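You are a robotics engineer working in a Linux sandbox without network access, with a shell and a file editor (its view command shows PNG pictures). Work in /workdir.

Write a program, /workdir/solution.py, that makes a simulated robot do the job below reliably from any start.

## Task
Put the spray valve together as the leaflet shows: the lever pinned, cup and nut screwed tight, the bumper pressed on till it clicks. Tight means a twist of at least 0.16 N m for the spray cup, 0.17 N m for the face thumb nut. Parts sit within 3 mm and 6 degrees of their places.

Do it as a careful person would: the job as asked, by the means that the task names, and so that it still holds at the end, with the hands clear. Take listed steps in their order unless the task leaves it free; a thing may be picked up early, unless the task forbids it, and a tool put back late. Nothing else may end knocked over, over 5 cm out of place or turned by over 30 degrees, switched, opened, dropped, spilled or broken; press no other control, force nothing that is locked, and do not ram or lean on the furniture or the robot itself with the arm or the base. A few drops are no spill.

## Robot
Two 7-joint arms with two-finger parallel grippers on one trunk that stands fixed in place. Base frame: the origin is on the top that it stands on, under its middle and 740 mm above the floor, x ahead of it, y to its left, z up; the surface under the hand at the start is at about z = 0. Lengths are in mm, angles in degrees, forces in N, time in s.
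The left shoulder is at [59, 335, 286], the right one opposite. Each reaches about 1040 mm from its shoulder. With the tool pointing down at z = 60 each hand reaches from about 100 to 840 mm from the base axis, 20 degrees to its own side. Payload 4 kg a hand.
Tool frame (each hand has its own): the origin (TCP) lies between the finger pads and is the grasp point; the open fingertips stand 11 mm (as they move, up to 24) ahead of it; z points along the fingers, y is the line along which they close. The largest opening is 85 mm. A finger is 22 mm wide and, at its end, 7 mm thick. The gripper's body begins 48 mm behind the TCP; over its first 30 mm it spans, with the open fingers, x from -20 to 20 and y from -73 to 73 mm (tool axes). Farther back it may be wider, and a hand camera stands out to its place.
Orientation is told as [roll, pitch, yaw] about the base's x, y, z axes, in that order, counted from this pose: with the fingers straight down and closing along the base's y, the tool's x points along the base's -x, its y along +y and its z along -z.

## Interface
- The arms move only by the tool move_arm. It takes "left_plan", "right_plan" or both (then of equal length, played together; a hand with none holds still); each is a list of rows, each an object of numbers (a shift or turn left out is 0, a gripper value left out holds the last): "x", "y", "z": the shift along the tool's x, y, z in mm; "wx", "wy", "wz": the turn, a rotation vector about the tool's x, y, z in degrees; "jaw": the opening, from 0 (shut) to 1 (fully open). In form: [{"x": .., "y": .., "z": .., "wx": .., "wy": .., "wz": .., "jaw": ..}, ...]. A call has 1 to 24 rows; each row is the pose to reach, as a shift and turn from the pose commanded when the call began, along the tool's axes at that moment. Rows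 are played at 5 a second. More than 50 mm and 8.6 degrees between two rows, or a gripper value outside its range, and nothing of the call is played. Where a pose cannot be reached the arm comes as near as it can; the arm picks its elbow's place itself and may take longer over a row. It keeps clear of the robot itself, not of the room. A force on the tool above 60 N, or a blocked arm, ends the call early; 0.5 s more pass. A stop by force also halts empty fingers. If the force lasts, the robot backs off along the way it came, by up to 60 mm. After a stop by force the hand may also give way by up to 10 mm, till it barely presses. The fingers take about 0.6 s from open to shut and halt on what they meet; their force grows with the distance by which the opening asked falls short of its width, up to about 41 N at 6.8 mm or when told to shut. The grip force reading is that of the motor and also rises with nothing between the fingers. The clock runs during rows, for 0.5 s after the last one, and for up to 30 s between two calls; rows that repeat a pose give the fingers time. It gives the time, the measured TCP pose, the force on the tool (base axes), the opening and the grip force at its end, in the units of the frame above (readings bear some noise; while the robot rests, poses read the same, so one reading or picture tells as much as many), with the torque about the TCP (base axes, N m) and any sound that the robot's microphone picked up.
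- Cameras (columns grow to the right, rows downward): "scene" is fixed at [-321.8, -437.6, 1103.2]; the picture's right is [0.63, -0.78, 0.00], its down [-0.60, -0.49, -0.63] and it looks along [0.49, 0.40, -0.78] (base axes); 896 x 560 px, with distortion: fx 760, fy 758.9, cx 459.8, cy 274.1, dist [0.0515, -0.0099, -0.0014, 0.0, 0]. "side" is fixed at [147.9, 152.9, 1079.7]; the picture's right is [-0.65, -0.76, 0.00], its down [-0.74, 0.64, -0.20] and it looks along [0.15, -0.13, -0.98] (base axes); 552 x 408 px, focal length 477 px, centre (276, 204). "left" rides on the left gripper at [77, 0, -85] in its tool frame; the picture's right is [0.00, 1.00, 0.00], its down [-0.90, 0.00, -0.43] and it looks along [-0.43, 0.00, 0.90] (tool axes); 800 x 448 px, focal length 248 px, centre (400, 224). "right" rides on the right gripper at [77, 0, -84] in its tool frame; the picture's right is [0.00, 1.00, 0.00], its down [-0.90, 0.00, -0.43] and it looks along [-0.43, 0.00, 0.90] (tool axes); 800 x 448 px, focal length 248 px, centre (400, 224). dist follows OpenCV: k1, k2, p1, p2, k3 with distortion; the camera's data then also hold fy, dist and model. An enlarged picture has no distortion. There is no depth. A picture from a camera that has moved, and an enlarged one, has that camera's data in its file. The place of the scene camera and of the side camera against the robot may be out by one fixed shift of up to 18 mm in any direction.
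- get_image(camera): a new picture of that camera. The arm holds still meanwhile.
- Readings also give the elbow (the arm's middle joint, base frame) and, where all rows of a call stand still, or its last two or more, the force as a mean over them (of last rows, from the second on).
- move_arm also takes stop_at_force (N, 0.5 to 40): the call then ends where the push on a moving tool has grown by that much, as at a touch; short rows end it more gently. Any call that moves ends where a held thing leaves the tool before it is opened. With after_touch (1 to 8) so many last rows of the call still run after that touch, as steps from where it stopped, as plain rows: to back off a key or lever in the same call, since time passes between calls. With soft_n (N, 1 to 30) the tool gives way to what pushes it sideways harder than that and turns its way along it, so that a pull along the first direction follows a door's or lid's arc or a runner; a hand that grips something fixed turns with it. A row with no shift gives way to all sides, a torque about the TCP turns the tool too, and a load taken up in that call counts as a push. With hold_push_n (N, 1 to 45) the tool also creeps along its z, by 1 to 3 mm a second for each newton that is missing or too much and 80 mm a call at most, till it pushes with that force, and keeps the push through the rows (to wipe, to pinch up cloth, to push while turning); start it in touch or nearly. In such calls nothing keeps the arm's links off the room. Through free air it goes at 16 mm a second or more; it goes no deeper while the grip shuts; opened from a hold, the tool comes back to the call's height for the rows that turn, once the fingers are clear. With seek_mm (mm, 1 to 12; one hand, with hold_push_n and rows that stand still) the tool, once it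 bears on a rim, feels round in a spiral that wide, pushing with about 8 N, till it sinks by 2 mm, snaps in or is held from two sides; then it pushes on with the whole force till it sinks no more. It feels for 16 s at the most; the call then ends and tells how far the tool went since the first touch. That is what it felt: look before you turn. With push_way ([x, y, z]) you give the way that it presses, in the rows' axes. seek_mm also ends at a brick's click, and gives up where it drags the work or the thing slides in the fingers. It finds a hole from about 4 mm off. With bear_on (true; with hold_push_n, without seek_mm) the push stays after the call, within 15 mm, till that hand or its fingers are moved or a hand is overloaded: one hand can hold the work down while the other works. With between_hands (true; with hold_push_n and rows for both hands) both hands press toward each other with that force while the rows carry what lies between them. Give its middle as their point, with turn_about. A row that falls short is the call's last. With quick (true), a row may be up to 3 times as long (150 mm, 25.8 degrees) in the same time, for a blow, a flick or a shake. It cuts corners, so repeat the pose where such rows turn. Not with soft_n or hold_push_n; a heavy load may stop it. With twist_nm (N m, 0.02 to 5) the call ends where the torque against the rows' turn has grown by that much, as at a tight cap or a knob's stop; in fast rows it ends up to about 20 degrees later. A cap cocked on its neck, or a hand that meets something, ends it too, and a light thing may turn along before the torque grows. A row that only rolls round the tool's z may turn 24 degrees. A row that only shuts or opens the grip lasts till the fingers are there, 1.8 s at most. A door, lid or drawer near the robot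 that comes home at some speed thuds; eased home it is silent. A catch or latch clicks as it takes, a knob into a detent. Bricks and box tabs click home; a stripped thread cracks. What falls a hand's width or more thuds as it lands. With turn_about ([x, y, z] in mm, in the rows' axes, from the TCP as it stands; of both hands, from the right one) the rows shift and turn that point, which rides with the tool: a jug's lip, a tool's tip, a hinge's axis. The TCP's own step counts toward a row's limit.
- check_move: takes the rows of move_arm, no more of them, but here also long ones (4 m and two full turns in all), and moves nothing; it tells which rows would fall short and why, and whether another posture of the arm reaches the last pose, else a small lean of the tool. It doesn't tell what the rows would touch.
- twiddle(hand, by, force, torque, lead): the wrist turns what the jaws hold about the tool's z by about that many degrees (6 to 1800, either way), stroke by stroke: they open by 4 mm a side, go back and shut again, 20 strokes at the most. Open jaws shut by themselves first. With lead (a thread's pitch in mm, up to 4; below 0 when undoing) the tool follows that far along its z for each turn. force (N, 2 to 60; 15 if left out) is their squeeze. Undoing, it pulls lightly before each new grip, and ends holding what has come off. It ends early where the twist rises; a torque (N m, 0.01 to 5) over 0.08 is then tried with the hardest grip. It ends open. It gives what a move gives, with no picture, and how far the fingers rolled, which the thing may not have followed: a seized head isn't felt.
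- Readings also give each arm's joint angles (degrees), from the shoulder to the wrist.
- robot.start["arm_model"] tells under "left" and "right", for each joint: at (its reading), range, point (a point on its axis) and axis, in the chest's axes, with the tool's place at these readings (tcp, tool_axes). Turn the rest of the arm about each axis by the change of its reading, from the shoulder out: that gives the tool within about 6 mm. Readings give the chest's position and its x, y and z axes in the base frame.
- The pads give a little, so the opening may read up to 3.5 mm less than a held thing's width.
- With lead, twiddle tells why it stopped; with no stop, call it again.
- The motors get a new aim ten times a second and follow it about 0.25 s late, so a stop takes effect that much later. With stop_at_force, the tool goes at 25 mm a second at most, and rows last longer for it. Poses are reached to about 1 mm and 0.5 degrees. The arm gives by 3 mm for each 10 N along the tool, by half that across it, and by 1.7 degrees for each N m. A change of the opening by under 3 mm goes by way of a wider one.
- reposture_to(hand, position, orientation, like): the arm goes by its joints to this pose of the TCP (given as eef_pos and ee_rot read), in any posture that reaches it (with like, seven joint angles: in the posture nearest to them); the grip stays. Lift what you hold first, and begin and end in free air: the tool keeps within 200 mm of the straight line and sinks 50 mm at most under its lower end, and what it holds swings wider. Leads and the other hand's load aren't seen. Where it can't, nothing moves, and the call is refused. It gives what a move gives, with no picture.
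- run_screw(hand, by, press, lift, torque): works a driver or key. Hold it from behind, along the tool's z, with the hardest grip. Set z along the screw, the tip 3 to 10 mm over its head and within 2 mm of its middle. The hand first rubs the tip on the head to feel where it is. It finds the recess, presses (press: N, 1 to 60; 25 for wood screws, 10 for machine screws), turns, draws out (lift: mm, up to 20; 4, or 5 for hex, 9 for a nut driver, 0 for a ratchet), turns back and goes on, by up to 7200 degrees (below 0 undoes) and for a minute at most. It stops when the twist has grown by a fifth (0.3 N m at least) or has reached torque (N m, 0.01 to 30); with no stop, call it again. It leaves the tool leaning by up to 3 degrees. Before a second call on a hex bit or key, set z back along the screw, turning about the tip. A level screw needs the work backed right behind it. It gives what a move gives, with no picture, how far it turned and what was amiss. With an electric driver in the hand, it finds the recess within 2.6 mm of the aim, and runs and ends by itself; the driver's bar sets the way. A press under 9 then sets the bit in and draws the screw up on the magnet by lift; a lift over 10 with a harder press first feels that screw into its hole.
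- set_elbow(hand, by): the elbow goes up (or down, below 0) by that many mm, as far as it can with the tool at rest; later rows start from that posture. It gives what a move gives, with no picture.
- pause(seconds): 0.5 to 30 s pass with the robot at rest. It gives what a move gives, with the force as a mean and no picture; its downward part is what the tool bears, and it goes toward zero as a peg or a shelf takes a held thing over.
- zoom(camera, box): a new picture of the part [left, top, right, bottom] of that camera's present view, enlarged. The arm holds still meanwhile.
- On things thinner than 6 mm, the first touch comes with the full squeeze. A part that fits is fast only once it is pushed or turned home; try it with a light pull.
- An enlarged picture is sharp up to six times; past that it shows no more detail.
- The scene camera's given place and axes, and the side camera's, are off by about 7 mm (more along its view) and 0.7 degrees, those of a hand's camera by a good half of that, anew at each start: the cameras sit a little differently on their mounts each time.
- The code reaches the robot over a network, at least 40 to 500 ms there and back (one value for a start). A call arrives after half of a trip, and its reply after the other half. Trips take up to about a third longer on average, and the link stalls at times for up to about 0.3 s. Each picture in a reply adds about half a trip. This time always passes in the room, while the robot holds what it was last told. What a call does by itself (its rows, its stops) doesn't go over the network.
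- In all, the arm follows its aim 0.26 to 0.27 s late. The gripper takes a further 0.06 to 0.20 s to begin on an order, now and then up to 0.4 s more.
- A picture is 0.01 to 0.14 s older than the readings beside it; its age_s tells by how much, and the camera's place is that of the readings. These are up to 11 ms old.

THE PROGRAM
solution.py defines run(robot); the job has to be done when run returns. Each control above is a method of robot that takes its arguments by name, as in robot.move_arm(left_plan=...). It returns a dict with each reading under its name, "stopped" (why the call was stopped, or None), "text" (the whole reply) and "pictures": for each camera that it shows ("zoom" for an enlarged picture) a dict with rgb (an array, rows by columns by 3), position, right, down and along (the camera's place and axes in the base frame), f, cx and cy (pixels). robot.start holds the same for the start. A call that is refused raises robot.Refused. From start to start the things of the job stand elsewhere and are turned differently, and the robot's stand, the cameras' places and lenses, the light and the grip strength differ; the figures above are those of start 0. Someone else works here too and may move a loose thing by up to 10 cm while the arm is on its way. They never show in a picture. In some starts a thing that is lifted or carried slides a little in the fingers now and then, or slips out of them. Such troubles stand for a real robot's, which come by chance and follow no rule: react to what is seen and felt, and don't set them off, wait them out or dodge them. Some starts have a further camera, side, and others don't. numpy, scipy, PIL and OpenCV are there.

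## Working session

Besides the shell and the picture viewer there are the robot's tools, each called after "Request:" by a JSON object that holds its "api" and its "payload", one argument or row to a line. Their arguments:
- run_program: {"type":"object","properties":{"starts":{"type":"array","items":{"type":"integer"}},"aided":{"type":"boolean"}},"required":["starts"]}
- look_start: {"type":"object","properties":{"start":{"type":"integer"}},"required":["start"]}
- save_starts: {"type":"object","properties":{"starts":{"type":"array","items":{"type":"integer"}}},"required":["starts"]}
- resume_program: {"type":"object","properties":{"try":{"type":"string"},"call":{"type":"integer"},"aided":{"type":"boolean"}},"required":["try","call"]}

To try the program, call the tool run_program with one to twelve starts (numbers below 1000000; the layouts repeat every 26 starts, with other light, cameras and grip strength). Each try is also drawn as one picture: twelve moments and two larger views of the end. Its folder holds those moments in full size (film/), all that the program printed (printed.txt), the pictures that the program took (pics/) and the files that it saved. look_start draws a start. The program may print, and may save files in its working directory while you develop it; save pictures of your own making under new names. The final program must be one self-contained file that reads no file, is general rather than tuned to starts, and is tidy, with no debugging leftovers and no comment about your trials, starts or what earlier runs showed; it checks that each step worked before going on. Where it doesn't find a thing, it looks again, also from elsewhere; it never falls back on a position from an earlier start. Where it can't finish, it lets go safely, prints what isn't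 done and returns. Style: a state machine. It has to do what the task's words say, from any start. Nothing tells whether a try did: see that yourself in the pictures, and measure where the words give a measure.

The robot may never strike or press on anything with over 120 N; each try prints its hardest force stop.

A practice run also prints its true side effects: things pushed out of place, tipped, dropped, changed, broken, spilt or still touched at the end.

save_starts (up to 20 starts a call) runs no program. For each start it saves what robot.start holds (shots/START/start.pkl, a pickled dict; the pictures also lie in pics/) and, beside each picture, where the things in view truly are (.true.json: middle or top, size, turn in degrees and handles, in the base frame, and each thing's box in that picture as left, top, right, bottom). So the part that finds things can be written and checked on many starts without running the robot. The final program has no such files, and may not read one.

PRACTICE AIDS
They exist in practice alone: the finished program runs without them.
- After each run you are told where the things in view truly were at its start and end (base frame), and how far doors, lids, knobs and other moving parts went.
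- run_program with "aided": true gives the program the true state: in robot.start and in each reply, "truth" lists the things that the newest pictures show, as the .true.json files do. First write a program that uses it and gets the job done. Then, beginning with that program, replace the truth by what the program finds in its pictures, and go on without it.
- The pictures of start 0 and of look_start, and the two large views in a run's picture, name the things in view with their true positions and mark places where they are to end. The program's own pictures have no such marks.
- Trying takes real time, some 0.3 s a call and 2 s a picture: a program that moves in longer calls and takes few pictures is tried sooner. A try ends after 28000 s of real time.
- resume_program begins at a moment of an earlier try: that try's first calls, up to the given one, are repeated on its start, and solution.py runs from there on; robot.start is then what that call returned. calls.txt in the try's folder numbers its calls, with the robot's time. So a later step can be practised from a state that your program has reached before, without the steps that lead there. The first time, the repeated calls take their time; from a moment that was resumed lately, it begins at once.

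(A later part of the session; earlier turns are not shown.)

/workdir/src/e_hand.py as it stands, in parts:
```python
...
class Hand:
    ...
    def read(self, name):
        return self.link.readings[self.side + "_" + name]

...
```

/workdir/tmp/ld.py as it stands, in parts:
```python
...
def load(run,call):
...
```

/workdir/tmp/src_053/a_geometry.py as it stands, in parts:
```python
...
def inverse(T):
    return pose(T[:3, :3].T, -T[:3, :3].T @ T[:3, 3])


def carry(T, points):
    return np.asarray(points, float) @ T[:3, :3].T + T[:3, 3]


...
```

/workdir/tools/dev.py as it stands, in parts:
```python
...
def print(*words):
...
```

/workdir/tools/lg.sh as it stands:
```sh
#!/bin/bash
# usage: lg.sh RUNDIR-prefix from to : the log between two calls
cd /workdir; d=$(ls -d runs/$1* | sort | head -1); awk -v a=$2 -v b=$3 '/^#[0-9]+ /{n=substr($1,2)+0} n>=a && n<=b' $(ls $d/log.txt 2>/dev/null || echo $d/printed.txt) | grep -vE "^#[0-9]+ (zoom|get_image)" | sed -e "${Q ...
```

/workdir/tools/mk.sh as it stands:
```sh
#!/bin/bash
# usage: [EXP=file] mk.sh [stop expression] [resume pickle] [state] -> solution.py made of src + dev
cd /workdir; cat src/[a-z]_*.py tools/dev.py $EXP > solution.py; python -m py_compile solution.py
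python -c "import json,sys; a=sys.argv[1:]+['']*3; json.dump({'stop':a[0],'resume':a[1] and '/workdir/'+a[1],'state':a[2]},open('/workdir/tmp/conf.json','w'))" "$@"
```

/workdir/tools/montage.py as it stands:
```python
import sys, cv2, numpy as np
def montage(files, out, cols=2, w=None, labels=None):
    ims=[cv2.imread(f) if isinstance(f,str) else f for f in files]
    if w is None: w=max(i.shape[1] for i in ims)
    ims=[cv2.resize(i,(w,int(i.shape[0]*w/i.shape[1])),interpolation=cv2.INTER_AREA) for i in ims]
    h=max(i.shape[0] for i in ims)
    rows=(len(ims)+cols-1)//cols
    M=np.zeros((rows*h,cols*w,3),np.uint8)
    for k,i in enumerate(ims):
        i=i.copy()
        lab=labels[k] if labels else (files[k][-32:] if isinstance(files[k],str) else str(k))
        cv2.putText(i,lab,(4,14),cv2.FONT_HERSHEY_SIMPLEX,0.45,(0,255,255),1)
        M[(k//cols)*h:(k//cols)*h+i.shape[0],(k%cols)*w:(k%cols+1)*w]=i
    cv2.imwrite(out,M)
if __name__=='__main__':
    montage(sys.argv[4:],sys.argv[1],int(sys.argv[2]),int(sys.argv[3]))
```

```bash
cd /workdir; cat src/i_finding.py
```

```text
# ----------------------------------------------------------------- finding

PAINTS = ("plain", "white", "grey", "black", "green", "red", "orange", "brass")
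SURE, DOUBTFUL, FAINT = 0.3, 0.17, 0.06  # merits of a sighting


def paint_maps(rgb, whole=None):
    """For each paint, how much each pixel looks like it (0 to 1); whole: the picture that rgb is a piece of."""
    hue, saturation, value = cv2.split(cv2.cvtColor(cv2.blur(rgb, (2, 2)).astype(np.float32), cv2.COLOR_RGB2HSV))
    bright = np.percentile((rgb if whole is None else whole)[::6, ::6].max(2), 85)

    def ramp(x, nothing, full):
        return np.clip((x - nothing) / (full - nothing), 0.0, 1.0)

    def tint(first, last):
        return vivid * ramp(np.abs(wrap(hue - (first + last) / 2)), (last - first) / 2 + 4.0, (last - first) / 2)

    vivid = ramp(saturation, 0.28, 0.42) * ramp(value, 15.0, 30.0)
    plain = 1.0 - vivid
    return [plain, plain * ramp(value, 0.6 * bright, 0.8 * bright), plain * ramp(value, 0.8 * bright, 0.7 * bright),
            plain * ramp(value, 90.0, 60.0), tint(125, 170), tint(-10, 10), tint(12, 27), tint(34, 64)]


def surface(part, T, eye, count=26):
    """Where sight lines on a grid over the part meet it, the paint there (-1 where they pass by) and their gaps to it."""
    centre = part.centre(T)
    along = unit(centre - eye)
    across = swing(Z, along)[:3, :2]
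    flat = (carry(T, part.skin) - centre) @ across
    margin = 0.2 * np.ptp(flat, axis=0).min() + 2.0
    low, high = flat.min(0) - margin, flat.max(0) + margin
    step = np.sqrt(np.prod(high - low)) / count
    grid = np.stack(np.meshgrid(*(np.arange(a, b, step) for a, b in zip(low, high))), -1)
    targets = centre + grid.reshape(-1, 2) @ across.T
    depths = np.linspace(-part.radius, part.radius, int(np.clip(2.0 * part.radius, 30, 120)))
    steps = targets[:, None] + depths[:, None] * unit(targets - eye)[:, None]
    paints = np.full(steps.shape[:2], -1)
    for piece in part.shape:
        paints[piece.holds(carry(piece.inverse @ inverse(T), steps))] = PAINTS.index(piece.paint)
    each, first = np.arange(len(steps)), (paints >= 0).argmax(1)
    paints = paints[each, first]
    gaps = ndimage.distance_transform_edt(paints.reshape(grid.shape[:2]) < 0).ravel() * step
    near = gaps <= max(margin, step)
    return np.where(paints[:, None] >= 0, steps[each, first], targets)[near], paints[near], gaps[near]


def paint_tests(paints, gaps):
    """Rows of (point, paint, weight): each paint should lie where the part shows it, a vivid one not beside it."""
    tests = []
    for paint in np.unique(paints[paints >= 0]):
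        inside, beside = np.flatnonzero(paints == paint), np.flatnonzero(gaps > 1.0)
        share = 1.0 if paint == 0 else 2.0
        tests += [(k, paint, share / len(inside)) for k in inside]
        tests += [(k, paint, -share / len(beside)) for k in beside if PAINTS[paint] not in ("plain", "white")]
    tests = np.array(tests or [(0, 0, 1.0)])
    return tests[:, 0].astype(int), tests[:, 1].astype(int), tests[:, 2] / np.maximum(tests[:, 2], 0).sum()


def likeness(part, T, views, scenery=()):
    """How well the colours in some views agree with the part at a pose (1 at best); a view counts by how much it shows."""
    scores, shares = [1.0], [1e-4]
    for view in views:
        points, paints, gaps = surface(part, T, view.eye)
        seen = view.contains(view.project(points)) & ~hidden(points, view.eye, [*scenery, *fingers_in(view)])
        if np.any(paints[seen] >= 0):
            index, paint, weights = paint_tests(paints[seen], gaps[seen])
            values = np.array([sample(image, view.project(points[seen])) for image in view.paints])
            scores.append(max(values[paint, index] @ weights, 0.0))
            shares.append(seen[paints >= 0].mean() ** 2)
    return float(np.average(scores, weights=shares))


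def shows_paint(part, paint, T, views, scenery):
    """Whether a paint is seen at most of the places where the part would show it."""
    shares = []
    for view in views:
        points, paints, _ = surface(part, T, view.eye)
        points = points[(paints == PAINTS.index(paint)) & ~hidden(points, view.eye, scenery)]
        shares += list(sample(view.paints[PAINTS.index(paint)], view.project(points)))
    return sum(shares) >= 0.45 * len(shares)


def seems_reversed(part, T, views):
    """Whether the dark marks of a part's top are missing there, or are seen at its bottom."""
    votes = 0.0
    for view in views:
        facing = unit(view.eye - part.centre(T)) @ T[:3, 2]
        circles = [carry(T, [radius * heading(a) + (facing > 0) * part.high[2] * Z for a in range(0, 360, 4)]) for radius in MARKS[part]]
        shades = [sample(view.rgb.max(2), view.project(circle)) for circle in circles]
        votes += facing ** 3 * np.clip(0.75 - np.percentile(shades[0], 25) / max(np.percentile(shades, 75), 1.0), -0.2, 0.2)
    return votes < 0.0


class Chart:
    """A view redrawn as if its camera had looked straight down, ready to be searched; pixel: its size on the table."""
    BORDER = 100

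    def __init__(self, view, pixel):
        self.eye, self.pixel = view.eye, pixel
        corners = view.on_level(np.array([(0, 0), (0, 1), (1, 0), (1, 1)]) * view.size, 0.0)[:, :2]
        self.low = np.maximum(corners.min(0), self.eye[:2] - self.eye[2] * 1.1)
        high = np.minimum(corners.max(0), self.eye[:2] + self.eye[2] * 1.1)
        x, y = np.meshgrid(*(np.arange(a, b, pixel, dtype=np.float32) for a, b in zip(self.low, high)))
        pixels = view.project(np.stack([x, y, 0 * x], -1)).astype(np.float32)
        self.inside = view.contains(pixels)
        soft = cv2.GaussianBlur(view.rgb, (0, 0), max(0.4 * pixel * view.focal[0] / self.eye[2], 0.3))
        rgb = cv2.remap(soft, pixels, None, cv2.INTER_LINEAR, borderMode=cv2.BORDER_REPLICATE)
        maps = (*Edges(rgb, 0.8).nearness(3.0), *paint_maps(rgb))
        self.maps = np.array([np.pad(np.uint8(255.0 * m * self.inside), self.BORDER) for m in maps])

    def template(self, part, T):
        """Points that stand for a part seen from above: on edges (with their normals), then on paints; their weights."""
        above = View({"position": part.centre(T) * [1, 1, 0] + self.eye[2] * Z, "right": X, "down": -Y, "along": -Z,
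                      "f": 100.0, "cx": 200.0, "cy": 200.0, "rgb": np.zeros((400, 400, 3))})
        points, directions, weights = contour(part.shape, T, above, part.radius / 25.0)
        keep = np.linspace(0, len(points) - 1, min(len(points), 72)).astype(int)
        normals = np.array([bearing(d) + 90.0 for d in directions[keep] @ T[:3, :3].T])
        spots, paints, gaps = surface(part, T, above.eye, 13)
        index, paint, shares = paint_tests(paints, gaps)
        weights = np.concatenate([weights[keep] / weights[keep].sum(), 0.6 * shares]) / 1.6 / 255.0
        return np.vstack([carry(T, points[keep]), spots[index]]), normals, Edges.BINS + paint, weights.astype(np.float32)

    def scan(self, part, rest, allowed, count=4):
        """The likeliest poses of a part that lies so, with scores; allowed tells of places whether it may be there."""
        rest = shift(*-part.centre(rest)[:2], np.mean(part.levels)) @ rest
        points, normals, paints, weights = self.template(part, rest)
        gains = self.eye[2] / (self.eye[2] - points[:, 2:]) / self.pixel
        wanted = self.inside.copy()
        for paint in np.unique(paints[paints >= Edges.BINS + PAINTS.index("black")]):
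            found = cv2.erode(self.maps[paint], np.ones((2, 2)))[self.BORDER:-self.BORDER, self.BORDER:-self.BORDER]
            wanted &= cv2.dilate(found, np.ones((2 * int(part.radius / self.pixel) + 1,) * 2)) > 128
        cells = np.argwhere(wanted[::2, ::2])
        places = self.eye[:2] + (self.low + 2 * self.pixel * cells[:, ::-1] - self.eye[:2]) / gains.mean() / self.pixel
        free = allowed(np.column_stack([places, np.full(len(places), part.centre(rest)[2])]))
        cells, places = cells[free], places[free]
        if not len(cells):
            return []
        yaws = np.arange(*part.yaws, np.degrees(2.5 * self.pixel / part.radius)) if part.has_yaw(rest) else [0.0]
        strides = np.array([1, self.maps.shape[2]])
        offsets = np.array([np.round(carry(turn(Z, yaw), points)[:, :2] * gains).astype(int) @ strides + self.maps[0].size
                            * np.concatenate([np.round((normals + yaw) / 180.0 * Edges.BINS).astype(int) % Edges.BINS, paints])
                            for yaw in yaws])

        def rate(batch, some):
            bases = (batch[:, None] - self.eye[:2]) * gains[some] + (self.eye[:2] - self.low) / self.pixel + self.BORDER
            bases = np.round(bases).astype(int) @ strides
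            return np.stack([self.maps.take(bases + offset[some], mode="clip").astype(np.float32) @ weights[some]
                             for offset in offsets], 1)

        rough = np.concatenate([rate(places[k:k + 2000], slice(0, None, 5)).max(1) for k in range(0, len(places), 2000)])
        shortlist = np.argsort(-rough)[:2500]
        scores, chosen = rate(places[shortlist], slice(None)), []
        for k in np.argsort(-scores.max(1))[:400]:
            T = shift(*places[shortlist[k]]) @ turn(Z, yaws[scores[k].argmax()]) @ rest
            if len(chosen) < count and all(norm(part.centre(T) - part.centre(U)) > 7.0 * self.pixel for _, U in chosen):
                chosen.append((float(scores[k].max()), T))
        return chosen


class Survey:
    """Some views of the table from above, in which parts are sought."""

    def __init__(self, views):
        self.views, self.charts = views, {}

    def candidates(self, part, rests, allowed, known):
        """Rows of (score, view, pose), the best first; known: parts with their poses, which hide what is behind them."""
        pixel = 0.8 if part.radius < 22.0 or part.round_about is Z else 1.6 if part.radius < 100.0 else 3.2
        found = []
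        for view in self.views:
            if (view, pixel) not in self.charts:
                self.charts[view, pixel] = Chart(view, pixel)
            covered = np.zeros(view.size[::-1], np.uint8)
            for other, T in known:
                for outline in other.hulls:
                    if other is part or carry(T, outline)[:, 2].max() > (20.0 if other.radius > 100.0 else 0.0):
                        cv2.fillConvexPoly(covered, cv2.convexHull(view.project(carry(T, outline)).astype(np.int32)), 1)

            def free(places):
                return allowed(places) & (sample(covered, view.project(places)) == 0)

            found += [(score, view, T) for rest in rests for score, T in self.charts[view, pixel].scan(part, rest, free)]
        return sorted(found, key=lambda row: -row[0]), pixel

    @staticmethod
    def rate(part, T, view, pixel):
        """A candidate laid onto a view: its merit, its pose and the view."""
        spans = [2 * pixel, 2 * pixel, np.ptp(part.levels) / 2, 0, 0, part.has_yaw(T) * 150.0 * pixel / part.radius]
        window = view.around(carry(T, part.skin), 30)
        window.paints = paint_maps(window.rgb, view.rgb)
        fit = Fit(part.shape, T, [window], spans, shift(*part.centre(T)), grain=max(0.6, 0.4 * pixel))
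        return fit.support * likeness(part, fit.pose, [window]), fit.pose, view

    def find(self, part, allowed, known, rests=None, look_again=None):
        """The best sighting of a part; look_again, if given, enlarges a piece of a view and so settles doubts."""
        found, pixel = self.candidates(part, rests or part.rests[:1], allowed, known)
        rows = [self.rate(part, about(shift(*part.centre(T)), turn(Z, yaw)) @ T, view, pixel)
                for score, view, T in found[:5] if score >= 0.8 * found[0][0]
                for yaw in ((0.0, 180.0) if part.has_yaw(T) and np.ptp(part.yaws) > 180.0 else (0.0,))]
        rows.sort(key=lambda row: -row[0])
        if look_again and rows and rows[0][0] < SURE:
            rows = [self.rate(part, T, look_again(view, carry(T, part.skin)), pixel) for merit, T, view in rows[:3] if merit > FAINT]
        return max(rows, key=lambda row: row[0], default=(0.0, None, None))
```

```bash
cd /workdir; W=190 tools/lg.sh 057_start14 545 575; cat src/b_kinematics.py; W=170 tools/lg.sh 057_start19 205 262
```

```text
#546 rp r  p=[301.0,-229.7,470.6] r=[0,0,0] F=[-0.8,0,0] w=24.1 t=1464
STATE start_thread face thumb nut call=551 t=1464 real=2600 gask[0,-1,190]/0 face[0,-1,198]/0
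  PLAN face thumb nut left cost=66 cam=-0 open=40 tcp=[175.3,-298.0,34.9]
#552 rp r  p=[360.6,-490.6,375.9] r=[0,0,180] F=[0.1,-0.7,0.4] w=24.1 t=1480
#553 rp l  p=[226.1,-257.4,112.4] r=[0,-7,150] F=[-0.3,0,-0.1] w=40.3 t=1491
#554 rp l  p=[198.4,-237.1,111.4] r=[0,-7,180] F=[0.8,0.3,0.2] w=40.3 t=1493
#556 rp l  p=[174.6,-297.6,75.7] r=[0,-7,180] F=[0.3,0.4,-0.2] w=40.3 t=1495
  SEE nut [555, 557] sp=[6,6,4,0,0,0] sup=0.66 merit=0.62 moved=[0.7,-0.3,-1.3]/[0,0,0] err=[-0.3,-0.3,-1.3] tilt=0
  SEE nut [555, 557] sp=[6,6,4,10,10,0] sup=0.67 merit=0.64 moved=[0.2,-0.1,0.1]/[-0.6,-0.9,0] err=[-0.1,-0.3,-1.2] tilt=0
  SEE nut [555, 557] sp=[6,6,4,10,10,0] sup=0.67 merit=0.64 moved=[0.9,-0.3,-1.1]/[-0.6,-0.9,0] err=[-0.1,-0.3,-1.1] tilt=0
  SEE nut [555, 557] sp=[6,6,4,10,10,0] sup=0.52 merit=0.50 moved=[0.8,-0.3,4.0]/[0.6,-0.8,0] err=[-0.2,-0.3,4.0] tilt=0
  SEE nut [555, 557] sp=[2,2,0,0,0,0] sup=0.56 merit=0.54 moved=[0.8,0.3,0]/[0,0,0] err=[0.5,0,0] tilt=0
  PLAN face thumb nut left cost=34 cam=-0 open=40 tcp=[176.8,-298.0,34.9]
#558 mv l7 sf4.0 p=[177.1,-297.4,42.6] r=[0,-7,180] F=[-0.8,0.5,0.5] w=40.3 t=1505
#559 mv l1  p=[175.7,-298.8,42.8] r=[0,-7,180] F=[0.4,0.4,0.6] w=40.3 t=1506
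#560 mv l1  p=[175.8,-297.8,42.9] r=[0,-7,180] F=[-0.6,0.1,0.4] w=40.3 t=1507
#561 mv l6 sf4.0 p=[176.9,-296.1,35.1] r=[0,-7,180] F=[-0.1,0.1,0] w=40.3 t=1509
  SEE nut [562] sp=[2,2,0,0,0,0] sup=0.63 merit=0.62 moved=[0,0.1,0]/[0,0,0] err=[0.5,0.1,0] tilt=0
#563 mv l1  p=[175.9,-299.0,34.3] r=[0,-7,180] F=[0,-1.1,0.3] w=40.3 t=1511
#564 mv l1  p=[175.7,-297.6,35.7] r=[0,-7,180] F=[-0.3,-0.4,-0.2] w=40.3 t=1512
#565 mv l1  p=[177.1,-297.2,34.2] r=[0,-7,180] F=[-0.9,-0.2,-0.3] w=40.3 t=1513
#566 mv l1  p=[177.0,-297.3,34.5] r=[0,-7,180] F=[-0.3,-0.9,0.8] w=24.8 t=1514
#567 mv l3 sf8.0 p=[177.1,-299.1,76.4] r=[0,-7,180] F=[-1.0,0.2,-1.3] w=24.8 t=1517
#568 rp l  p=[215.0,123.9,288.1] r=[0,-7,-150] F=[0.2,0.1,0.1] w=24.3 t=1520
#569 rp r  p=[165.6,-40.3,310.3] r=[22,0,-20] F=[0.1,0.6,-0.3] w=24.1 t=1525
  SEE cup [570, 571] sp=[4,4,2,0,0,0] sup=0.53 merit=0.53 moved=[0.7,-0.1,-0.4]/[0,0,0] err=[0.4,0.6,-0.6] tilt=0
  SEE nut [572, 573] sp=[1,1,1,1,2,1] sup=0.62 merit=0.51 moved=[-0.6,-0.2,-0.6]/[0.3,-0.2,0] err=[0.1,-0.2,-1.0] tilt=0
  SEE nut [572, 573] sp=[5,1,5,2,6,2] sup=0.62 merit=0.51 moved=[-0.6,-0.2,-0.6]/[0.5,-0.2,0] err=[0,-0.2,-1.0] tilt=0
#574 rp r  p=[360.5,-490.2,375.7] r=[0,0,-180] F=[-0.1,-0.5,0.7] w=24.1 t=1539
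#575 mv l3  p=[243.2,138.4,280.0] r=[0,-7,-150] F=[-0.2,0.4,-1.0] w=24.3 t=1541


# -------------------------------------------------------------- kinematics

class Linkage:
    """One arm as a ball joint, an elbow and a ball joint: near enough to plan with."""

    def __init__(self, model, chest, side):
        points = np.array(model["point"], float) + chest
        self.shoulder = np.array([points[0, 0], points[0, 1], points[1, 2]])
        self.upper = norm(points[3] - points[1])
        self.fore = norm(points[5] - points[3])
        self.hand = norm(np.array(model["tcp"]) + chest - points[5])
        self.limits = np.array(model["range"], float)
        self.out = 1.0 if side == "left" else -1.0
        self.signs = np.array([-self.out, 1, self.out, 1, self.out, 1, self.out])
        self.rest = self.solve(placed(turn(Z, 180.0) @ DOWN, self.shoulder + [330.0, 30.0 * self.out, 90.0]), [15.0])[0]

    def forward(self, joints):
        """The tool's pose, the elbow and the wrist."""
        q = np.asarray(joints, float) * self.signs
        A = shift(*self.shoulder) @ turn(Z, q[0]) @ turn(Y, q[1]) @ turn(Z, q[2]) @ shift(z=self.upper)
        B = A @ turn(Y, q[3]) @ shift(z=self.fore)
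        T = B @ turn(Z, q[4]) @ turn(Y, q[5]) @ turn(Z, q[6] + 180.0) @ shift(z=self.hand)
        return T, A[:3, 3], B[:3, 3]

    def solve(self, T, swivels):
        """Joints for a tool pose, a row for each angle by which the elbow is swung outward; none out of reach."""
        reach = T[:3, 3] - self.hand * T[:3, 2] - self.shoulder
        length = norm(reach)
        if not abs(self.upper - self.fore) + 1.0 < length < self.upper + self.fore - 1.0:
            return np.zeros((0, 7))
        along, angles = reach / length, np.radians(-self.out * np.array(swivels, float))[:, None]
        top = unit(Z - along * along[2])
        side = np.cross(along, top)
        up, hinge = np.cos(angles) * top + np.sin(angles) * side, np.sin(angles) * top - np.cos(angles) * side
        foot = (self.upper ** 2 - self.fore ** 2 + length ** 2) / (2 * length)
        height = np.sqrt(self.upper ** 2 - foot ** 2)
        upper = np.stack([height * along - foot * up, self.upper * hinge, foot * along + height * up], 2) / self.upper
        fore = np.stack([-height * along - (length - foot) * up, self.fore * hinge, (length - foot) * along - height * up], 1)
        wrist = fore @ T[:3, :3] * [-1.0, -1.0, 1.0] / self.fore
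        bend = np.degrees(np.arctan2(height, foot) + np.arctan2(height, length - foot))
        joints = np.column_stack([*self.euler(upper), np.full(len(up), bend), *self.euler(wrist)]) * self.signs
        behind = upper[:, :2, 2] @ reach[:2] < 0
        return wrap(np.where(behind[:, None], joints * [1, -1, 1, 1, 1, 1, 1] + [180, 0, 180, 0, 0, 0, 0], joints))

    @staticmethod
    def euler(R):
        return np.degrees([np.arctan2(R[:, 1, 2], R[:, 0, 2]), np.arccos(np.clip(R[:, 2, 2], -1, 1)),
                           np.arctan2(R[:, 2, 1], -R[:, 2, 0])])

    def margin(self, joints):
        """Degrees to the nearest end of a joint's range, or to a straight wrist or elbow."""
        straight = np.abs(joints[..., [3, 5]]) - [14.0, 10.0]
        return np.concatenate([joints - self.limits[:, 0], self.limits[:, 1] - joints, straight], -1).min(-1)

    def posture(self, T, start):
        """The handiest posture for a tool pose, elbow up and a little out, coming from start; None out of reach."""
        swivels = np.array([15, 0, 30, 45, -15, 60])
        choices = self.solve(T, swivels)
        if not len(choices):
            return None
        efforts = np.abs(choices - start).max(1) + 0.2 * np.linalg.norm(choices - start, axis=1)
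        margins = self.margin(choices)
        return choices[np.argmin(efforts + 7.0 * np.maximum(20.0 - margins, 0.0) + 400.0 * (margins < 3.0) + 0.6 * np.abs(swivels - 15))]

    def sweep(self, A, start, B, goal):
        """The tool's poses and the joints from A to B while the joints go straight from start to goal."""
        count = int(max(np.abs(goal - start).max() / 9.0, np.abs(goal - start)[:4].max() / 2.5)) + 2
        shares = np.linspace(0, 1, count)
        joints = [start + s * (goal - start) for s in shares]
        poses = [self.forward(q)[0] for q in joints]
        first, last = A[:3, 3] - poses[0][:3, 3], B[:3, 3] - poses[-1][:3, 3]
        return [shift(*(1 - s) * first + s * last) @ P for s, P in zip(shares, poses)], joints

    def balls(self, joints):
        """Points along the upper arm and the forearm."""
        _, elbow, wrist = self.forward(joints)
        return np.vstack([np.linspace(self.shoulder, elbow, 8)[2:], np.linspace(elbow, wrist, 7)])
#209 rp r  p=[299.5,-230.7,469.9] r=[0,0,0] F=[0.8,-0.7,-0.6] w=13.8 t=458
  FIND squeeze lever 0.33 [341,-150,12] truth ([341.0, -146.0, 15.0], 104)
STATE stand_body valve body call=220 t=458 real=882 ring[0,0,22]/0 cart[22,0,130]/90
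STATE pin_lever pivot pin call=220 t=458 real=886 ring[0,0,22]/0 cart[22,0,130]/90
  PLAN squeeze lever left cost=87 cam=7 open=23 tcp=[302.2,-147.3,30.0]
#221 rp r  p=[359.3,-490.2,376.3] r=[0,0,-180] F=[-0.7,-0.2,0.5] w=13.8 t=494
#222 rp l  p=[237.6,-155.3,110.8] r=[0,0,-173] F=[-0.1,-0.2,-0.8] w=11.9 t=506
#223 mv l1  p=[237.8,-155.3,110.6] r=[0,0,-173] F=[0.5,-0.4,0.4] w=22.8 t=507
#225 rp l  p=[302.1,-147.9,74.7] r=[0,0,-173] F=[-0.1,0.8,-0.2] w=22.8 t=508
  SEE lever [224, 226] sp=[6,6,4,0,0,6] sup=0.18 merit=0.14 moved=[-0.2,4.8,0.5]/[0,0,1.9] err=[-0.1,0.3,-2.8] tilt=104
  SEE lever [224, 226] sp=[6,6,4,10,10,6] sup=0.34 merit=0.07 moved=[0,5.0,-1.1]/[0.9,-1.1,5.5] err=[-0.1,5.4,-3.9] tilt=104
  SEE lever [224, 226] sp=[6,6,4,10,10,6] sup=0.27 merit=0.24 moved=[-0.5,0.3,0.1]/[-0.4,-0.8,6.8] err=[-0.5,-4.1,-3.2] tilt=104
  SEE lever [224, 226] sp=[2,2,0,0,0,2] sup=0.27 merit=0.24 moved=[0.1,0,0]/[0,0,0] err=[-0.4,-4.0,-2.8] tilt=104
  PLAN squeeze lever left cost=53 cam=0 open=23 tcp=[302.6,-142.2,30.9]
#227 rp l  p=[302.6,-142.4,77.6] r=[0,-1,180] F=[0,0.5,0.2] w=22.8 t=515
#228 mv l8 sf4.0 p=[302.6,-142.8,37.7] r=[0,-1,180] F=[0.2,0.4,0] w=22.8 t=518
#229 mv l5 sf4.0 p=[302.7,-142.6,31.6] r=[0,-1,180] F=[0.5,0.2,-0.2] w=22.8 t=519
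  SEE lever [230] sp=[2,2,0,0,0,0] sup=0.16 merit=0.12 moved=[-0.4,-0.4,0]/[0,0,0] err=[-0.8,-4.5,-2.8] tilt=104
#231 mv l1  p=[302.8,-142.6,31.7] r=[0,-1,180] F=[0.4,1.0,0.3] w=22.8 t=521
#232 mv l1  p=[302.6,-142.7,30.3] r=[0,-1,180] F=[-0.7,-0.4,0.1] w=22.8 t=522
#233 mv l1  p=[302.7,-142.7,30.4] r=[0,-1,180] F=[0.2,0,0.3] w=22.8 t=523
#234 mv l1  p=[303.4,-141.6,30.3] r=[0,-1,180] F=[-0.5,0.8,0.8] w=16.1 t=524
#235 mv l1  p=[303.3,-141.8,31.0] r=[0,-1,180] F=[-0.5,0.3,0.4] w=22.8 t=526
In pin_lever: the fingers did not get hold of the squeeze lever
STATE recover pivot pin call=235 t=526 real=941 ring[0,0,22]/0 cart[22,0,130]/90
#236 mv l3 sf8.0 p=[303.0,-143.0,76.5] r=[0,-1,180] F=[0,0.3,-0.1] w=22.8 t=528
#237 rp l  p=[360.6,490.5,375.9] r=[0,0,-180] F=[-0.4,0.2,0.3] w=22.8 t=533
STATE survey pivot pin call=237 t=533 real=949 ring[0,0,22]/0 cart[22,0,130]/90
#238 rp l  p=[299.9,230.2,469.7] r=[0,0,0] F=[-0.1,-0.9,0.2] w=22.8 t=540
#244 rp r  p=[299.6,-230.4,470.3] r=[0,0,0] F=[-0.4,0.4,0.4] w=13.8 t=548
  FIND squeeze lever 0.34 [342,-145,12] truth ([341.0, -142.0, 15.0], 104)
STATE stand_body valve body call=255 t=548 real=1042 ring[0,0,22]/0 cart[22,0,130]/90
STATE pin_lever pivot pin call=255 t=548 real=1045 ring[0,0,22]/0 cart[22,0,130]/90
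  PLAN squeeze lever left cost=144 cam=8 open=23 tcp=[302.8,-143.1,30.0]
#256 rp r  p=[359.4,-490.4,376.2] r=[0,0,-180] F=[0.4,-0.9,0.7] w=13.8 t=588
#257 rp l  p=[238.1,-152.4,110.6] r=[0,0,-172] F=[0.3,-0.1,-0.4] w=22.8 t=599
#259 rp l  p=[303.2,-143.2,75.3] r=[0,0,-172] F=[0,0.3,0.7] w=22.8 t=601
  SEE lever [258, 260] sp=[6,6,4,0,0,6] sup=0.28 merit=0.23 moved=[-1.1,-0.1,0.5]/[0,0,6.9] err=[-0.4,-3.6,-2.8] tilt=104
  SEE lever [258, 260] sp=[6,6,4,10,10,6] sup=0.28 merit=0.24 moved=[0,0,-0.3]/[-0.5,-0.6,0] err=[-0.4,-3.6,-3.1] tilt=104
  SEE lever [258, 260] sp=[6,6,4,10,10,6] sup=0.28 merit=0.24 moved=[-1.1,-0.2,0.1]/[-0.5,-0.7,6.9] err=[-0.4,-3.6,-3.2] tilt=104
  SEE lever [258, 260] sp=[2,2,0,0,0,2] sup=0.28 merit=0.23 moved=[-0.1,0,0]/[0,0,0] err=[-0.4,-3.6,-3.3] tilt=104
  PLAN squeeze lever left cost=114 cam=1 open=23 tcp=[302.2,-138.6,30.0]
#261 rp l  p=[301.8,-138.9,76.1] r=[0,0,-179] F=[0.1,-1.1,1.0] w=22.8 t=607
#262 mv l8 sf4.0 p=[302.2,-139.2,38.2] r=[0,0,-179] F=[0.1,0.4,-0.1] w=22.8 t=610
```

```bash
cd /workdir; grep -n -i "strainer" runs/057_start20/log.txt | cut -c1-200 | head -40; W=170 tools/lg.sh 057_start20 176 202; ls runs/057_start20 | head -50; cat tools/L.py | head -40
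```

```text
271:STATE drop_in mesh strainer call=194 t=421 real=879 leve[46,-0,104]/1 pin[38,-7,158]/90
272:  PLAN mesh strainer left cost=301 cam=30 open=29 tcp=[184.5,473.8,36.3] (13.6s)
280:  SEE strainer [199, 201] sp=[6,6,4,0,0,0] sup=0.67 merit=0.50 moved=[0.6,0.0,0.2]/[-0.0,0.0,-0.0] err=[-0.5,0.3,-0.1] tilt=0 (2.3s)
281:  SEE strainer [199, 201] sp=[2,2,0,0,0,0] sup=0.66 merit=0.49 moved=[-0.1,-0.1,0.0]/[-0.0,0.0,-0.0] err=[-0.5,0.2,-0.3] tilt=0 (0.8s)
282:In drop_in: no grip suits the mesh strainer as it lies
283:STATE recover mesh strainer call=201 t=457 real=944 leve[46,-0,104]/1 pin[38,-7,158]/90
285:STATE survey mesh strainer call=202 t=465 real=953 leve[46,-0,104]/1 pin[38,-7,158]/90
298:STATE drop_in mesh strainer call=214 t=482 real=1005 leve[46,-0,104]/1 pin[38,-7,158]/90
299:  PLAN mesh strainer left cost=313 cam=30 open=29 tcp=[184.7,473.8,36.3] (14.4s)
305:  SEE strainer [217, 219] sp=[6,6,4,0,0,0] sup=0.59 merit=0.44 moved=[0.3,-0.4,-0.2]/[0.0,0.0,0.0] err=[-0.6,-0.0,-0.5] tilt=0 (1.8s)
306:  SEE strainer [217, 219] sp=[6,6,4,10,10,0] sup=0.58 merit=0.44 moved=[-0.1,-0.0,0.1]/[-0.3,0.8,0.0] err=[-0.7,-0.0,-0.4] tilt=0 (0.9s)
307:  SEE strainer [217, 219] sp=[6,6,4,10,10,0] sup=0.58 merit=0.44 moved=[0.2,-0.4,-0.1]/[-0.3,0.8,0.0] err=[-0.7,-0.0,-0.4] tilt=0 (0.9s)
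308:  SEE strainer [217, 219] sp=[2,2,0,0,0,0] sup=0.58 merit=0.44 moved=[0.1,0.1,-0.0]/[0.0,-0.0,0.0] err=[-0.5,0.1,-0.3] tilt=0 (0.8s)
309:In drop_in: no grip suits the mesh strainer as it lies
310:STATE recover mesh strainer call=219 t=527 real=1074 leve[46,-0,104]/1 pin[38,-7,158]/90
312:STATE survey mesh strainer call=220 t=538 real=1083 leve[46,-0,104]/1 pin[38,-7,158]/90
325:STATE drop_in mesh strainer call=232 t=555 real=1139 leve[46,-0,104]/1 pin[38,-7,158]/90
326:  PLAN mesh strainer left cost=312 cam=30 open=29 tcp=[184.5,473.8,36.3] (15.9s)
332:  SEE strainer [235, 237] sp=[6,6,4,0,0,0] sup=0.61 merit=0.46 moved=[0.6,-0.3,0.0]/[-0.0,0.0,-0.0] err=[-0.5,-0.0,-0.3] tilt=0 (2.2s)
333:  SEE strainer [235, 237] sp=[6,6,4,10,10,0] sup=0.61 merit=0.46 moved=[-0.1,-0.0,-0.0]/[-0.2,0.7,0.0] err=[-0.6,-0.0,-0.3] tilt=0 (1.1s)
334:  SEE strainer [235, 237] sp=[6,6,4,10,10,0] sup=0.61 merit=0.46 moved=[0.5,-0.3,0.0]/[-0.2,0.7,0.0] err=[-0.6,-0.0,-0.3] tilt=0 (1.1s)
335:In drop_in: no grip suits the mesh strainer as it lies
336:STATE recover mesh strainer call=237 t=600 real=1215 leve[46,-0,104]/1 pin[38,-7,158]/90
338:STATE survey mesh strainer call=238 t=611 real=1222 leve[46,-0,104]/1 pin[38,-7,158]/90
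351:STATE drop_in mesh strainer call=250 t=626 real=1269 leve[46,-0,104]/1 pin[38,-7,158]/90
352:  PLAN mesh strainer left cost=313 cam=30 open=29 tcp=[184.5,474.0,36.3] (13.3s)
358:  SEE strainer [253, 255] sp=[6,6,4,0,0,0] sup=0.66 merit=0.50 moved=[0.5,-0.4,-0.1]/[-0.0,0.0,-0.0] err=[-0.5,0.1,-0.4] tilt=0 (2.2s)
359:  SEE strainer [253, 255] sp=[6,6,4,10,10,0] sup=0.67 merit=0.50 moved=[-0.1,-0.1,-0.0]/[-0.2,0.9,0.0] err=[-0.7,0.1,-0.4] tilt=0 (1.1s)
360:  SEE strainer [253, 255] sp=[6,6,4,10,10,0] sup=0.67 merit=0.51 moved=[0.4,-0.4,-0.1]/[-0.2,0.9,0.0] err=[-0.7,0.1,-0.4] tilt=0 (0.9s)
361:In drop_in: no grip suits the mesh strainer as it lies
362:STATE recover mesh strainer call=255 t=671 real=1334 leve[46,-0,104]/1 pin[38,-7,158]/90
364:STATE survey mesh strainer call=256 t=682 real=1341 leve[46,-0,104]/1 pin[38,-7,158]/90
377:STATE drop_in mesh strainer call=268 t=697 real=1391 leve[46,-0,104]/1 pin[38,-7,158]/90
378:  PLAN mesh strainer left cost=313 cam=30 open=29 tcp=[184.6,473.8,36.3] (11.1s)
384:  SEE strainer [271, 273] sp=[6,6,4,0,0,0] sup=0.61 merit=0.46 moved=[0.2,-0.5,-0.6]/[-0.0,0.0,-0.0] err=[-0.8,-0.2,-0.9] tilt=0 (1.5s)
385:  SEE strainer [271, 273] sp=[6,6,4,10,10,0] sup=0.62 merit=0.47 moved=[-0.1,-0.0,0.0]/[-0.3,0.9,0.0] err=[-0.9,-0.2,-0.9] tilt=0 (0.7s)
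386:  SEE strainer [271, 273] sp=[6,6,4,10,10,0] sup=0.62 merit=0.47 moved=[0.1,-0.5,-0.6]/[-0.3,0.9,0.0] err=[-0.9,-0.2,-0.9] tilt=0 (0.9s)
387:  SEE strainer [271, 273] sp=[2,2,0,0,0,0] sup=0.57 merit=0.43 moved=[0.2,0.4,-0.0]/[-0.0,-0.0,0.0] err=[-0.6,0.2,-0.3] tilt=0 (1.3s)
388:In drop_in: no grip suits the mesh strainer as it lies
389:STATE recover mesh strainer call=273 t=742 real=1453 leve[46,-0,104]/1 pin[38,-7,158]/90
#176 mv l3  p=[398.3,-9.6,176.8] r=[0,-20,-91] F=[0.1,0.5,-0.6] w=24.7 t=383
#177 mv l3 sf8.0 p=[398.1,-18.7,176.0] r=[0,0,-91] F=[-0.1,-0.5,-0.1] w=24.7 t=385
STATE push_home pivot pin call=177 t=385 real=796 leve[88,-1,141]/60 pin[37,-18,157]/94
#178 mv l1  p=[398.0,-18.8,176.2] r=[0,0,-91] F=[-1.1,0.3,-0.6] w=0.2 t=386
  SEE body [179] sp=[4,4,0,0,0,3] sup=0.65 merit=0.54 moved=[-0.1,0,0]/[0,0,0] err=[0,-0.1,0] tilt=0 dyaw=-0.1
  SEE pin [180] sp=[7,1,1,0,0,1] sup=0.52 merit=0.44 moved=[-0.7,-6.6,-0.8]/[0,0,-1.3] err=[0.2,0.4,0.2] tilt=94
#181 mv l1 sf6.0 p=[398.3,-16.0,176.2] r=[0,0,-91] F=[0.3,0.2,0.1] w=0.2 t=389
#182 mv l18 sf3.0 p=[398.2,-1.5,176.4] r=[0,0,-91] F=[-0.6,-1.4,-0.2] w=0.2 t=394 STOP: row 18 force
#183 mv l5 hold_push=5.0 push_way=[1.0,0,0] p=[398.2,-1.3,176.5] r=[0,0,-92] F=[0.4,-4.8,0.3] w=0.2 t=395
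#184 mv l2  p=[398.9,-16.7,175.6] r=[0,0,-91] F=[0.3,-0.8,-0.3] w=0.2 t=396
  SEE body [185] sp=[4,4,0,0,0,3] sup=0.67 merit=0.61 moved=[0,0,0]/[0,0,0.4] err=[0,-0.2,0] tilt=0 dyaw=0.2
  SEE pin [186] sp=[7,1,1,0,0,1] sup=0.49 merit=0.46 moved=[-0.5,4.1,0.1]/[0,0,-0.8] err=[-0.6,0.3,0.1] tilt=91
#187 mv l1 sf8.0 p=[398.0,-19.6,176.9] r=[0,0,-91] F=[-0.8,-0.5,0.3] w=0.2 t=400
#188 mv l4 sf8.0 p=[396.5,-17.8,257.0] r=[0,0,-91] F=[-1.1,-0.4,-0.8] w=0.2 t=403
STATE hang_lever squeeze lever call=188 t=403 real=841 leve[88,-1,141]/60 pin[38,-7,158]/91
#189 rp l  p=[360.7,489.8,375.3] r=[0,0,-180] F=[-0.3,0.1,0] w=0.2 t=412
#190 mv r1  p=[486.9,19.5,131.2] r=[89,25,-2] F=[-0.7,0.4,-0.8] w=14.9 t=413
#191 mv r13  p=[430.4,21.8,79.6] r=[27,61,-67] F=[-0.3,0.1,0.4] w=14.9 t=416
#192 mv r1  p=[430.3,21.9,79.6] r=[27,61,-67] F=[-0.3,-0.3,0.1] w=23.9 t=417
#193 mv r4 sf8.0 p=[422.9,-40.4,109.3] r=[27,61,-66] F=[0.2,-0.3,-0.1] w=23.9 t=421
  SEE lever [194] sp=[2,2,2,0,0,8] sup=0.73 merit=0.65 moved=[-1.5,0.2,-1.2]/[0,0,-1.4] err=[-0.1,0.4,0.5] tilt=1
STATE drop_in mesh strainer call=194 t=421 real=879 leve[46,0,104]/1 pin[38,-7,158]/90
  PLAN mesh strainer left cost=301 cam=30 open=29 tcp=[184.5,473.8,36.3]
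#195 rp r  p=[526.8,20.4,200.5] r=[90,25,-1] F=[-0.4,-0.7,0.2] w=23.9 t=443
#196 rp r  p=[360.2,-491.2,375.5] r=[0,0,-180] F=[0,-0.6,-0.1] w=23.9 t=450
#197 rp l  p=[127.9,505.5,107.0] r=[0,-15,-150] F=[-0.4,-0.6,-0.3] w=0.2 t=454
#198 mv l1  p=[128.1,505.7,107.1] r=[0,-15,-150] F=[0.2,-0.3,-0.6] w=28.7 t=455
#200 rp l  p=[184.8,473.9,72.8] r=[0,-15,-150] F=[0.2,0.2,0.4] w=28.7 t=457
  SEE strainer [199, 201] sp=[6,6,4,0,0,0] sup=0.67 merit=0.50 moved=[0.6,0,0.2]/[0,0,0] err=[-0.5,0.3,-0.1] tilt=0
  SEE strainer [199, 201] sp=[2,2,0,0,0,0] sup=0.66 merit=0.49 moved=[-0.1,-0.1,0]/[0,0,0] err=[-0.5,0.2,-0.3] tilt=0
In drop_in: no grip suits the mesh strainer as it lies
STATE recover mesh strainer call=201 t=457 real=944 leve[46,0,104]/1 pin[38,-7,158]/90
#202 rp l  p=[360.1,489.6,375.6] r=[0,0,-180] F=[0.2,0,0.1] w=28.7 t=465
STATE survey mesh strainer call=202 t=465 real=953 leve[46,0,104]/1 pin[38,-7,158]/90
calls.txt
film
film.png
log.txt
pics
printed.txt
sights.pkl
solution.py
state_0.pkl
state_115.pkl
state_126.pkl
state_14.pkl
state_177.pkl
state_188.pkl
state_194.pkl
state_2.pkl
state_201.pkl
state_202.pkl
state_214.pkl
state_219.pkl
state_220.pkl
state_232.pkl
state_237.pkl
state_238.pkl
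state_250.pkl
state_255.pkl
state_256.pkl
state_268.pkl
state_273.pkl
state_274.pkl
state_286.pkl
state_291.pkl
state_292.pkl
state_304.pkl
state_309.pkl
state_310.pkl
state_322.pkl
state_327.pkl
state_51.pkl
state_86.pkl
state_91.pkl
import glob,pickle,json,sys,os
sys.path.insert(0,'/workdir/tools')
exec(''.join(open(f).read() for f in sorted(glob.glob('/workdir/src/[a-z]_*.py')))+open('/workdir/tools/dev_old.py').read())
from montage import montage
_d=pickle.load(open('/workdir/shots/0/start.pkl','rb'))
LK={h:Linkage(_d['arm_model'][h],np.array(_d['chest position']),h) for h in('left','right')}
def he(v): return placed(turn(np.array(v[3:])),v[:3])
def loadview(f,corr=np.eye(4)):
    d=json.load(open(f[:-4]+'.json')); d['rgb']=cv2.imread(f)[...,::-1]; v=View(d,corr); v.tool=v.given@inverse(MOUNT); v.file=f; return v
def dots(v,pts,col=(0,0,255),img=None,r=10):
    im=v.rgb[...,::-1].copy() if img is None else img
    for p in v.project(pts).reshape(-1,2):
        if np.all(np.abs(p)<5000): cv2.circle(im,tuple((p*16).round().astype(int).tolist()),r,col,-1,cv2.LINE_AA,4)
    return im
def overlay(shape,T,v,scenery=(),col=(0,0,255),img=None,spacing=None,r=14):
    p=contour(shape,T,v,spacing or 7/scale_at(v,T[:3,3]),[*scenery,*fingers_in(v)])[0]
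    return dots(v,carry(T,p),col,img,r)
def sheet(ims,cols=2,w=900,out='/workdir/tmp/m.png'):
    ims=[cv2.resize(i,(w,int(w*0.56)),interpolation=cv2.INTER_AREA) for i in ims]
    while len(ims)%cols: ims.append(np.zeros_like(ims[0]))
    cv2.imwrite(out,np.vstack([np.hstack(ims[i:i+cols]) for i in range(0,len(ims),cols)]))
def V(run,n,side,opening=None,kind='zoom'):
    v=loadview(glob.glob('/workdir/runs/%03d_*/pics/%03d_%s.png'%(run,n,kind))[0],he(HE0[side])); v.opening=opening; return v
def tune(make,p0,jobs,names=None,steps=(0.6,0.4,0.25,0.2,0.15),prior=1.0):
    """jobs: list of (views, pose function of p, scenery); make(p)->shape. Least squares on all of p."""
    p=np.array(p0,float)
    E={id(v):Edges(v.rgb,1.2) for vs,_,_ in jobs for v in vs}
    for slack in steps:
        A,Ob,Me,W=[],[],[],[]
        shapes=[make(p+0.02*e) for e in np.eye(len(p))]; sh=make(p)
        for vs,pf,sc in jobs:
            T=pf(p)
            for v in vs:
                s=scale_at(v,T[:3,3]); 
                pts,d,w=contour(sh,T,v,4/s,[*sc,*fingers_in(v)])
                if len(pts)<3: continue
                px,n=normals_of(v,carry(T,pts),d@T[:3,:3].T); s=np.median([scale_at(v,q) for q in carry(T,pts)[::5]])
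                J=[]
                for k,sk in enumerate(shapes):
                    Tk=pf(p+0.02*np.eye(len(p))[k]); rows=[]
```

```bash
cd /workdir/tmp; ../tools/mk.sh; cat > c1.py <<'E'
exec(open('ld.py').read())
seen=set()
for d in sorted(glob.glob('/workdir/runs/0[45]*_start*'))[::-1]:
    st=int(d.split('start')[1].split('_')[0])
    if st in seen: continue
    fs=sorted((int(f.split('_')[-1][:-4]),f) for f in glob.glob(d+'/state_*.pkl'))
    for n,f in fs:
        s=pickle.load(open(f,'rb'))
        if s['state']=='stand_body' and n<60:
            seen.add(st)
            trays=[T for nme,T in s['fixtures'] if nme=='tray']
            row=[]
            for nme in ('mesh strainer','flow restrictor','face thumb nut','spray face'):
                if nme in s['places']:
                    p=s['places'][nme][:3,3]
                    q=min((np.array([166,126])-np.abs(carry(inverse(T),p)[:2]) for T in trays),key=lambda q:-q.min())
                    row.append('%s %s z%.0f'%(nme.split()[-1][:4],q.round(0),p[2]))
            print(st,*row)
            break
E
python c1.py | sort -n; ls ../shots
```

```text
0 stra [ 47. -44.] z0 rest [   7. -105.] z0 nut [68. 24.] z4 face [ 35. -44.] z0
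1 stra [142. -74.] z0 rest [65. 17.] z4 nut [32. 13.] z4 face [ 19. -30.] z0
2 stra [-130.   58.] z0 rest [93. 29.] z4 nut [83. 15.] z4 face [  77. -128.] z0
3 stra [ 118. -175.] z0 rest [  82. -103.] z0 nut [ 66. -34.] z0 face [ 31. 114.] z4
4 stra [ 28. 110.] z4 rest [  42. -168.] z0 nut [ 82. -58.] z0 face [105. -28.] z0
5 stra [128. -57.] z0 rest [ -7. 105.] z0 nut [ 26. -28.] z0 face [  66. -183.] z0
6 stra [-35. 115.] z0 rest [13. 22.] z4 nut [137. -58.] z0 face [ -3. -72.] z0
7 stra [ 98. 119.] z4 rest [111. 123.] z4 nut [75. 13.] z4 face [ 83. -37.] z0
8 stra [-28.  36.] z0 rest [34. 83.] z4 nut [ 121. -134.] z0 face [ 34. -53.] z0
9 stra [  56. -153.] z0 rest [151. -15.] z0 nut [ 95. -97.] z0 face [  90. -114.] z0
10 stra [79. 14.] z4 rest [ 50. -77.] z0 nut [   4. -151.] z0 face [134. -47.] z0
11 stra [67.  5.] z4 rest [-115.  -12.] z0 nut [107.  52.] z4 face [ 31. 108.] z4
12 stra [  73. -163.] z0 rest [  85. -168.] z0 nut [ 41. 122.] z4 face [ 74. -77.] z0
13 stra [ -22. -136.] z0 rest [  42. -130.] z0 nut [129.  20.] z4 face [75. 25.] z4
14 stra [ 129. -135.] z0 rest [ 55. -58.] z0 nut [51. 63.] z4 face [ 75. -46.] z0
15 stra [ 71. -57.] z0 rest [122. -43.] z0 nut [103.  75.] z4 face [  44. -118.] z0
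16 stra [ 39. 111.] z4 rest [44. 60.] z4 nut [  66. -144.] z0 face [ 77. -71.] z0
17 stra [ 120. -106.] z0 rest [  18. -174.] z0 nut [161. 123.] z4 face [86. 96.] z4
18 stra [62. 11.] z4 rest [-60.  79.] z0 nut [105.  91.] z4 face [ 87. -74.] z0
19 stra [109. -40.] z0 rest [115. 113.] z4 nut [-89.  59.] z0 face [ 81. 124.] z4
20 stra [9. 9.] z4 rest [142.  32.] z4 nut [28. 48.] z4 face [89. 53.] z4
28 stra [-131.   60.] z0 rest [95. 26.] z4 nut [83. 15.] z4 face [  78. -128.] z0
33 stra [ 94. 119.] z4 rest [113. 123.] z4 nut [75. 13.] z4 face [ 83. -36.] z0
0
1
10
11
12
2
3
4
5
6
7
8
9
```

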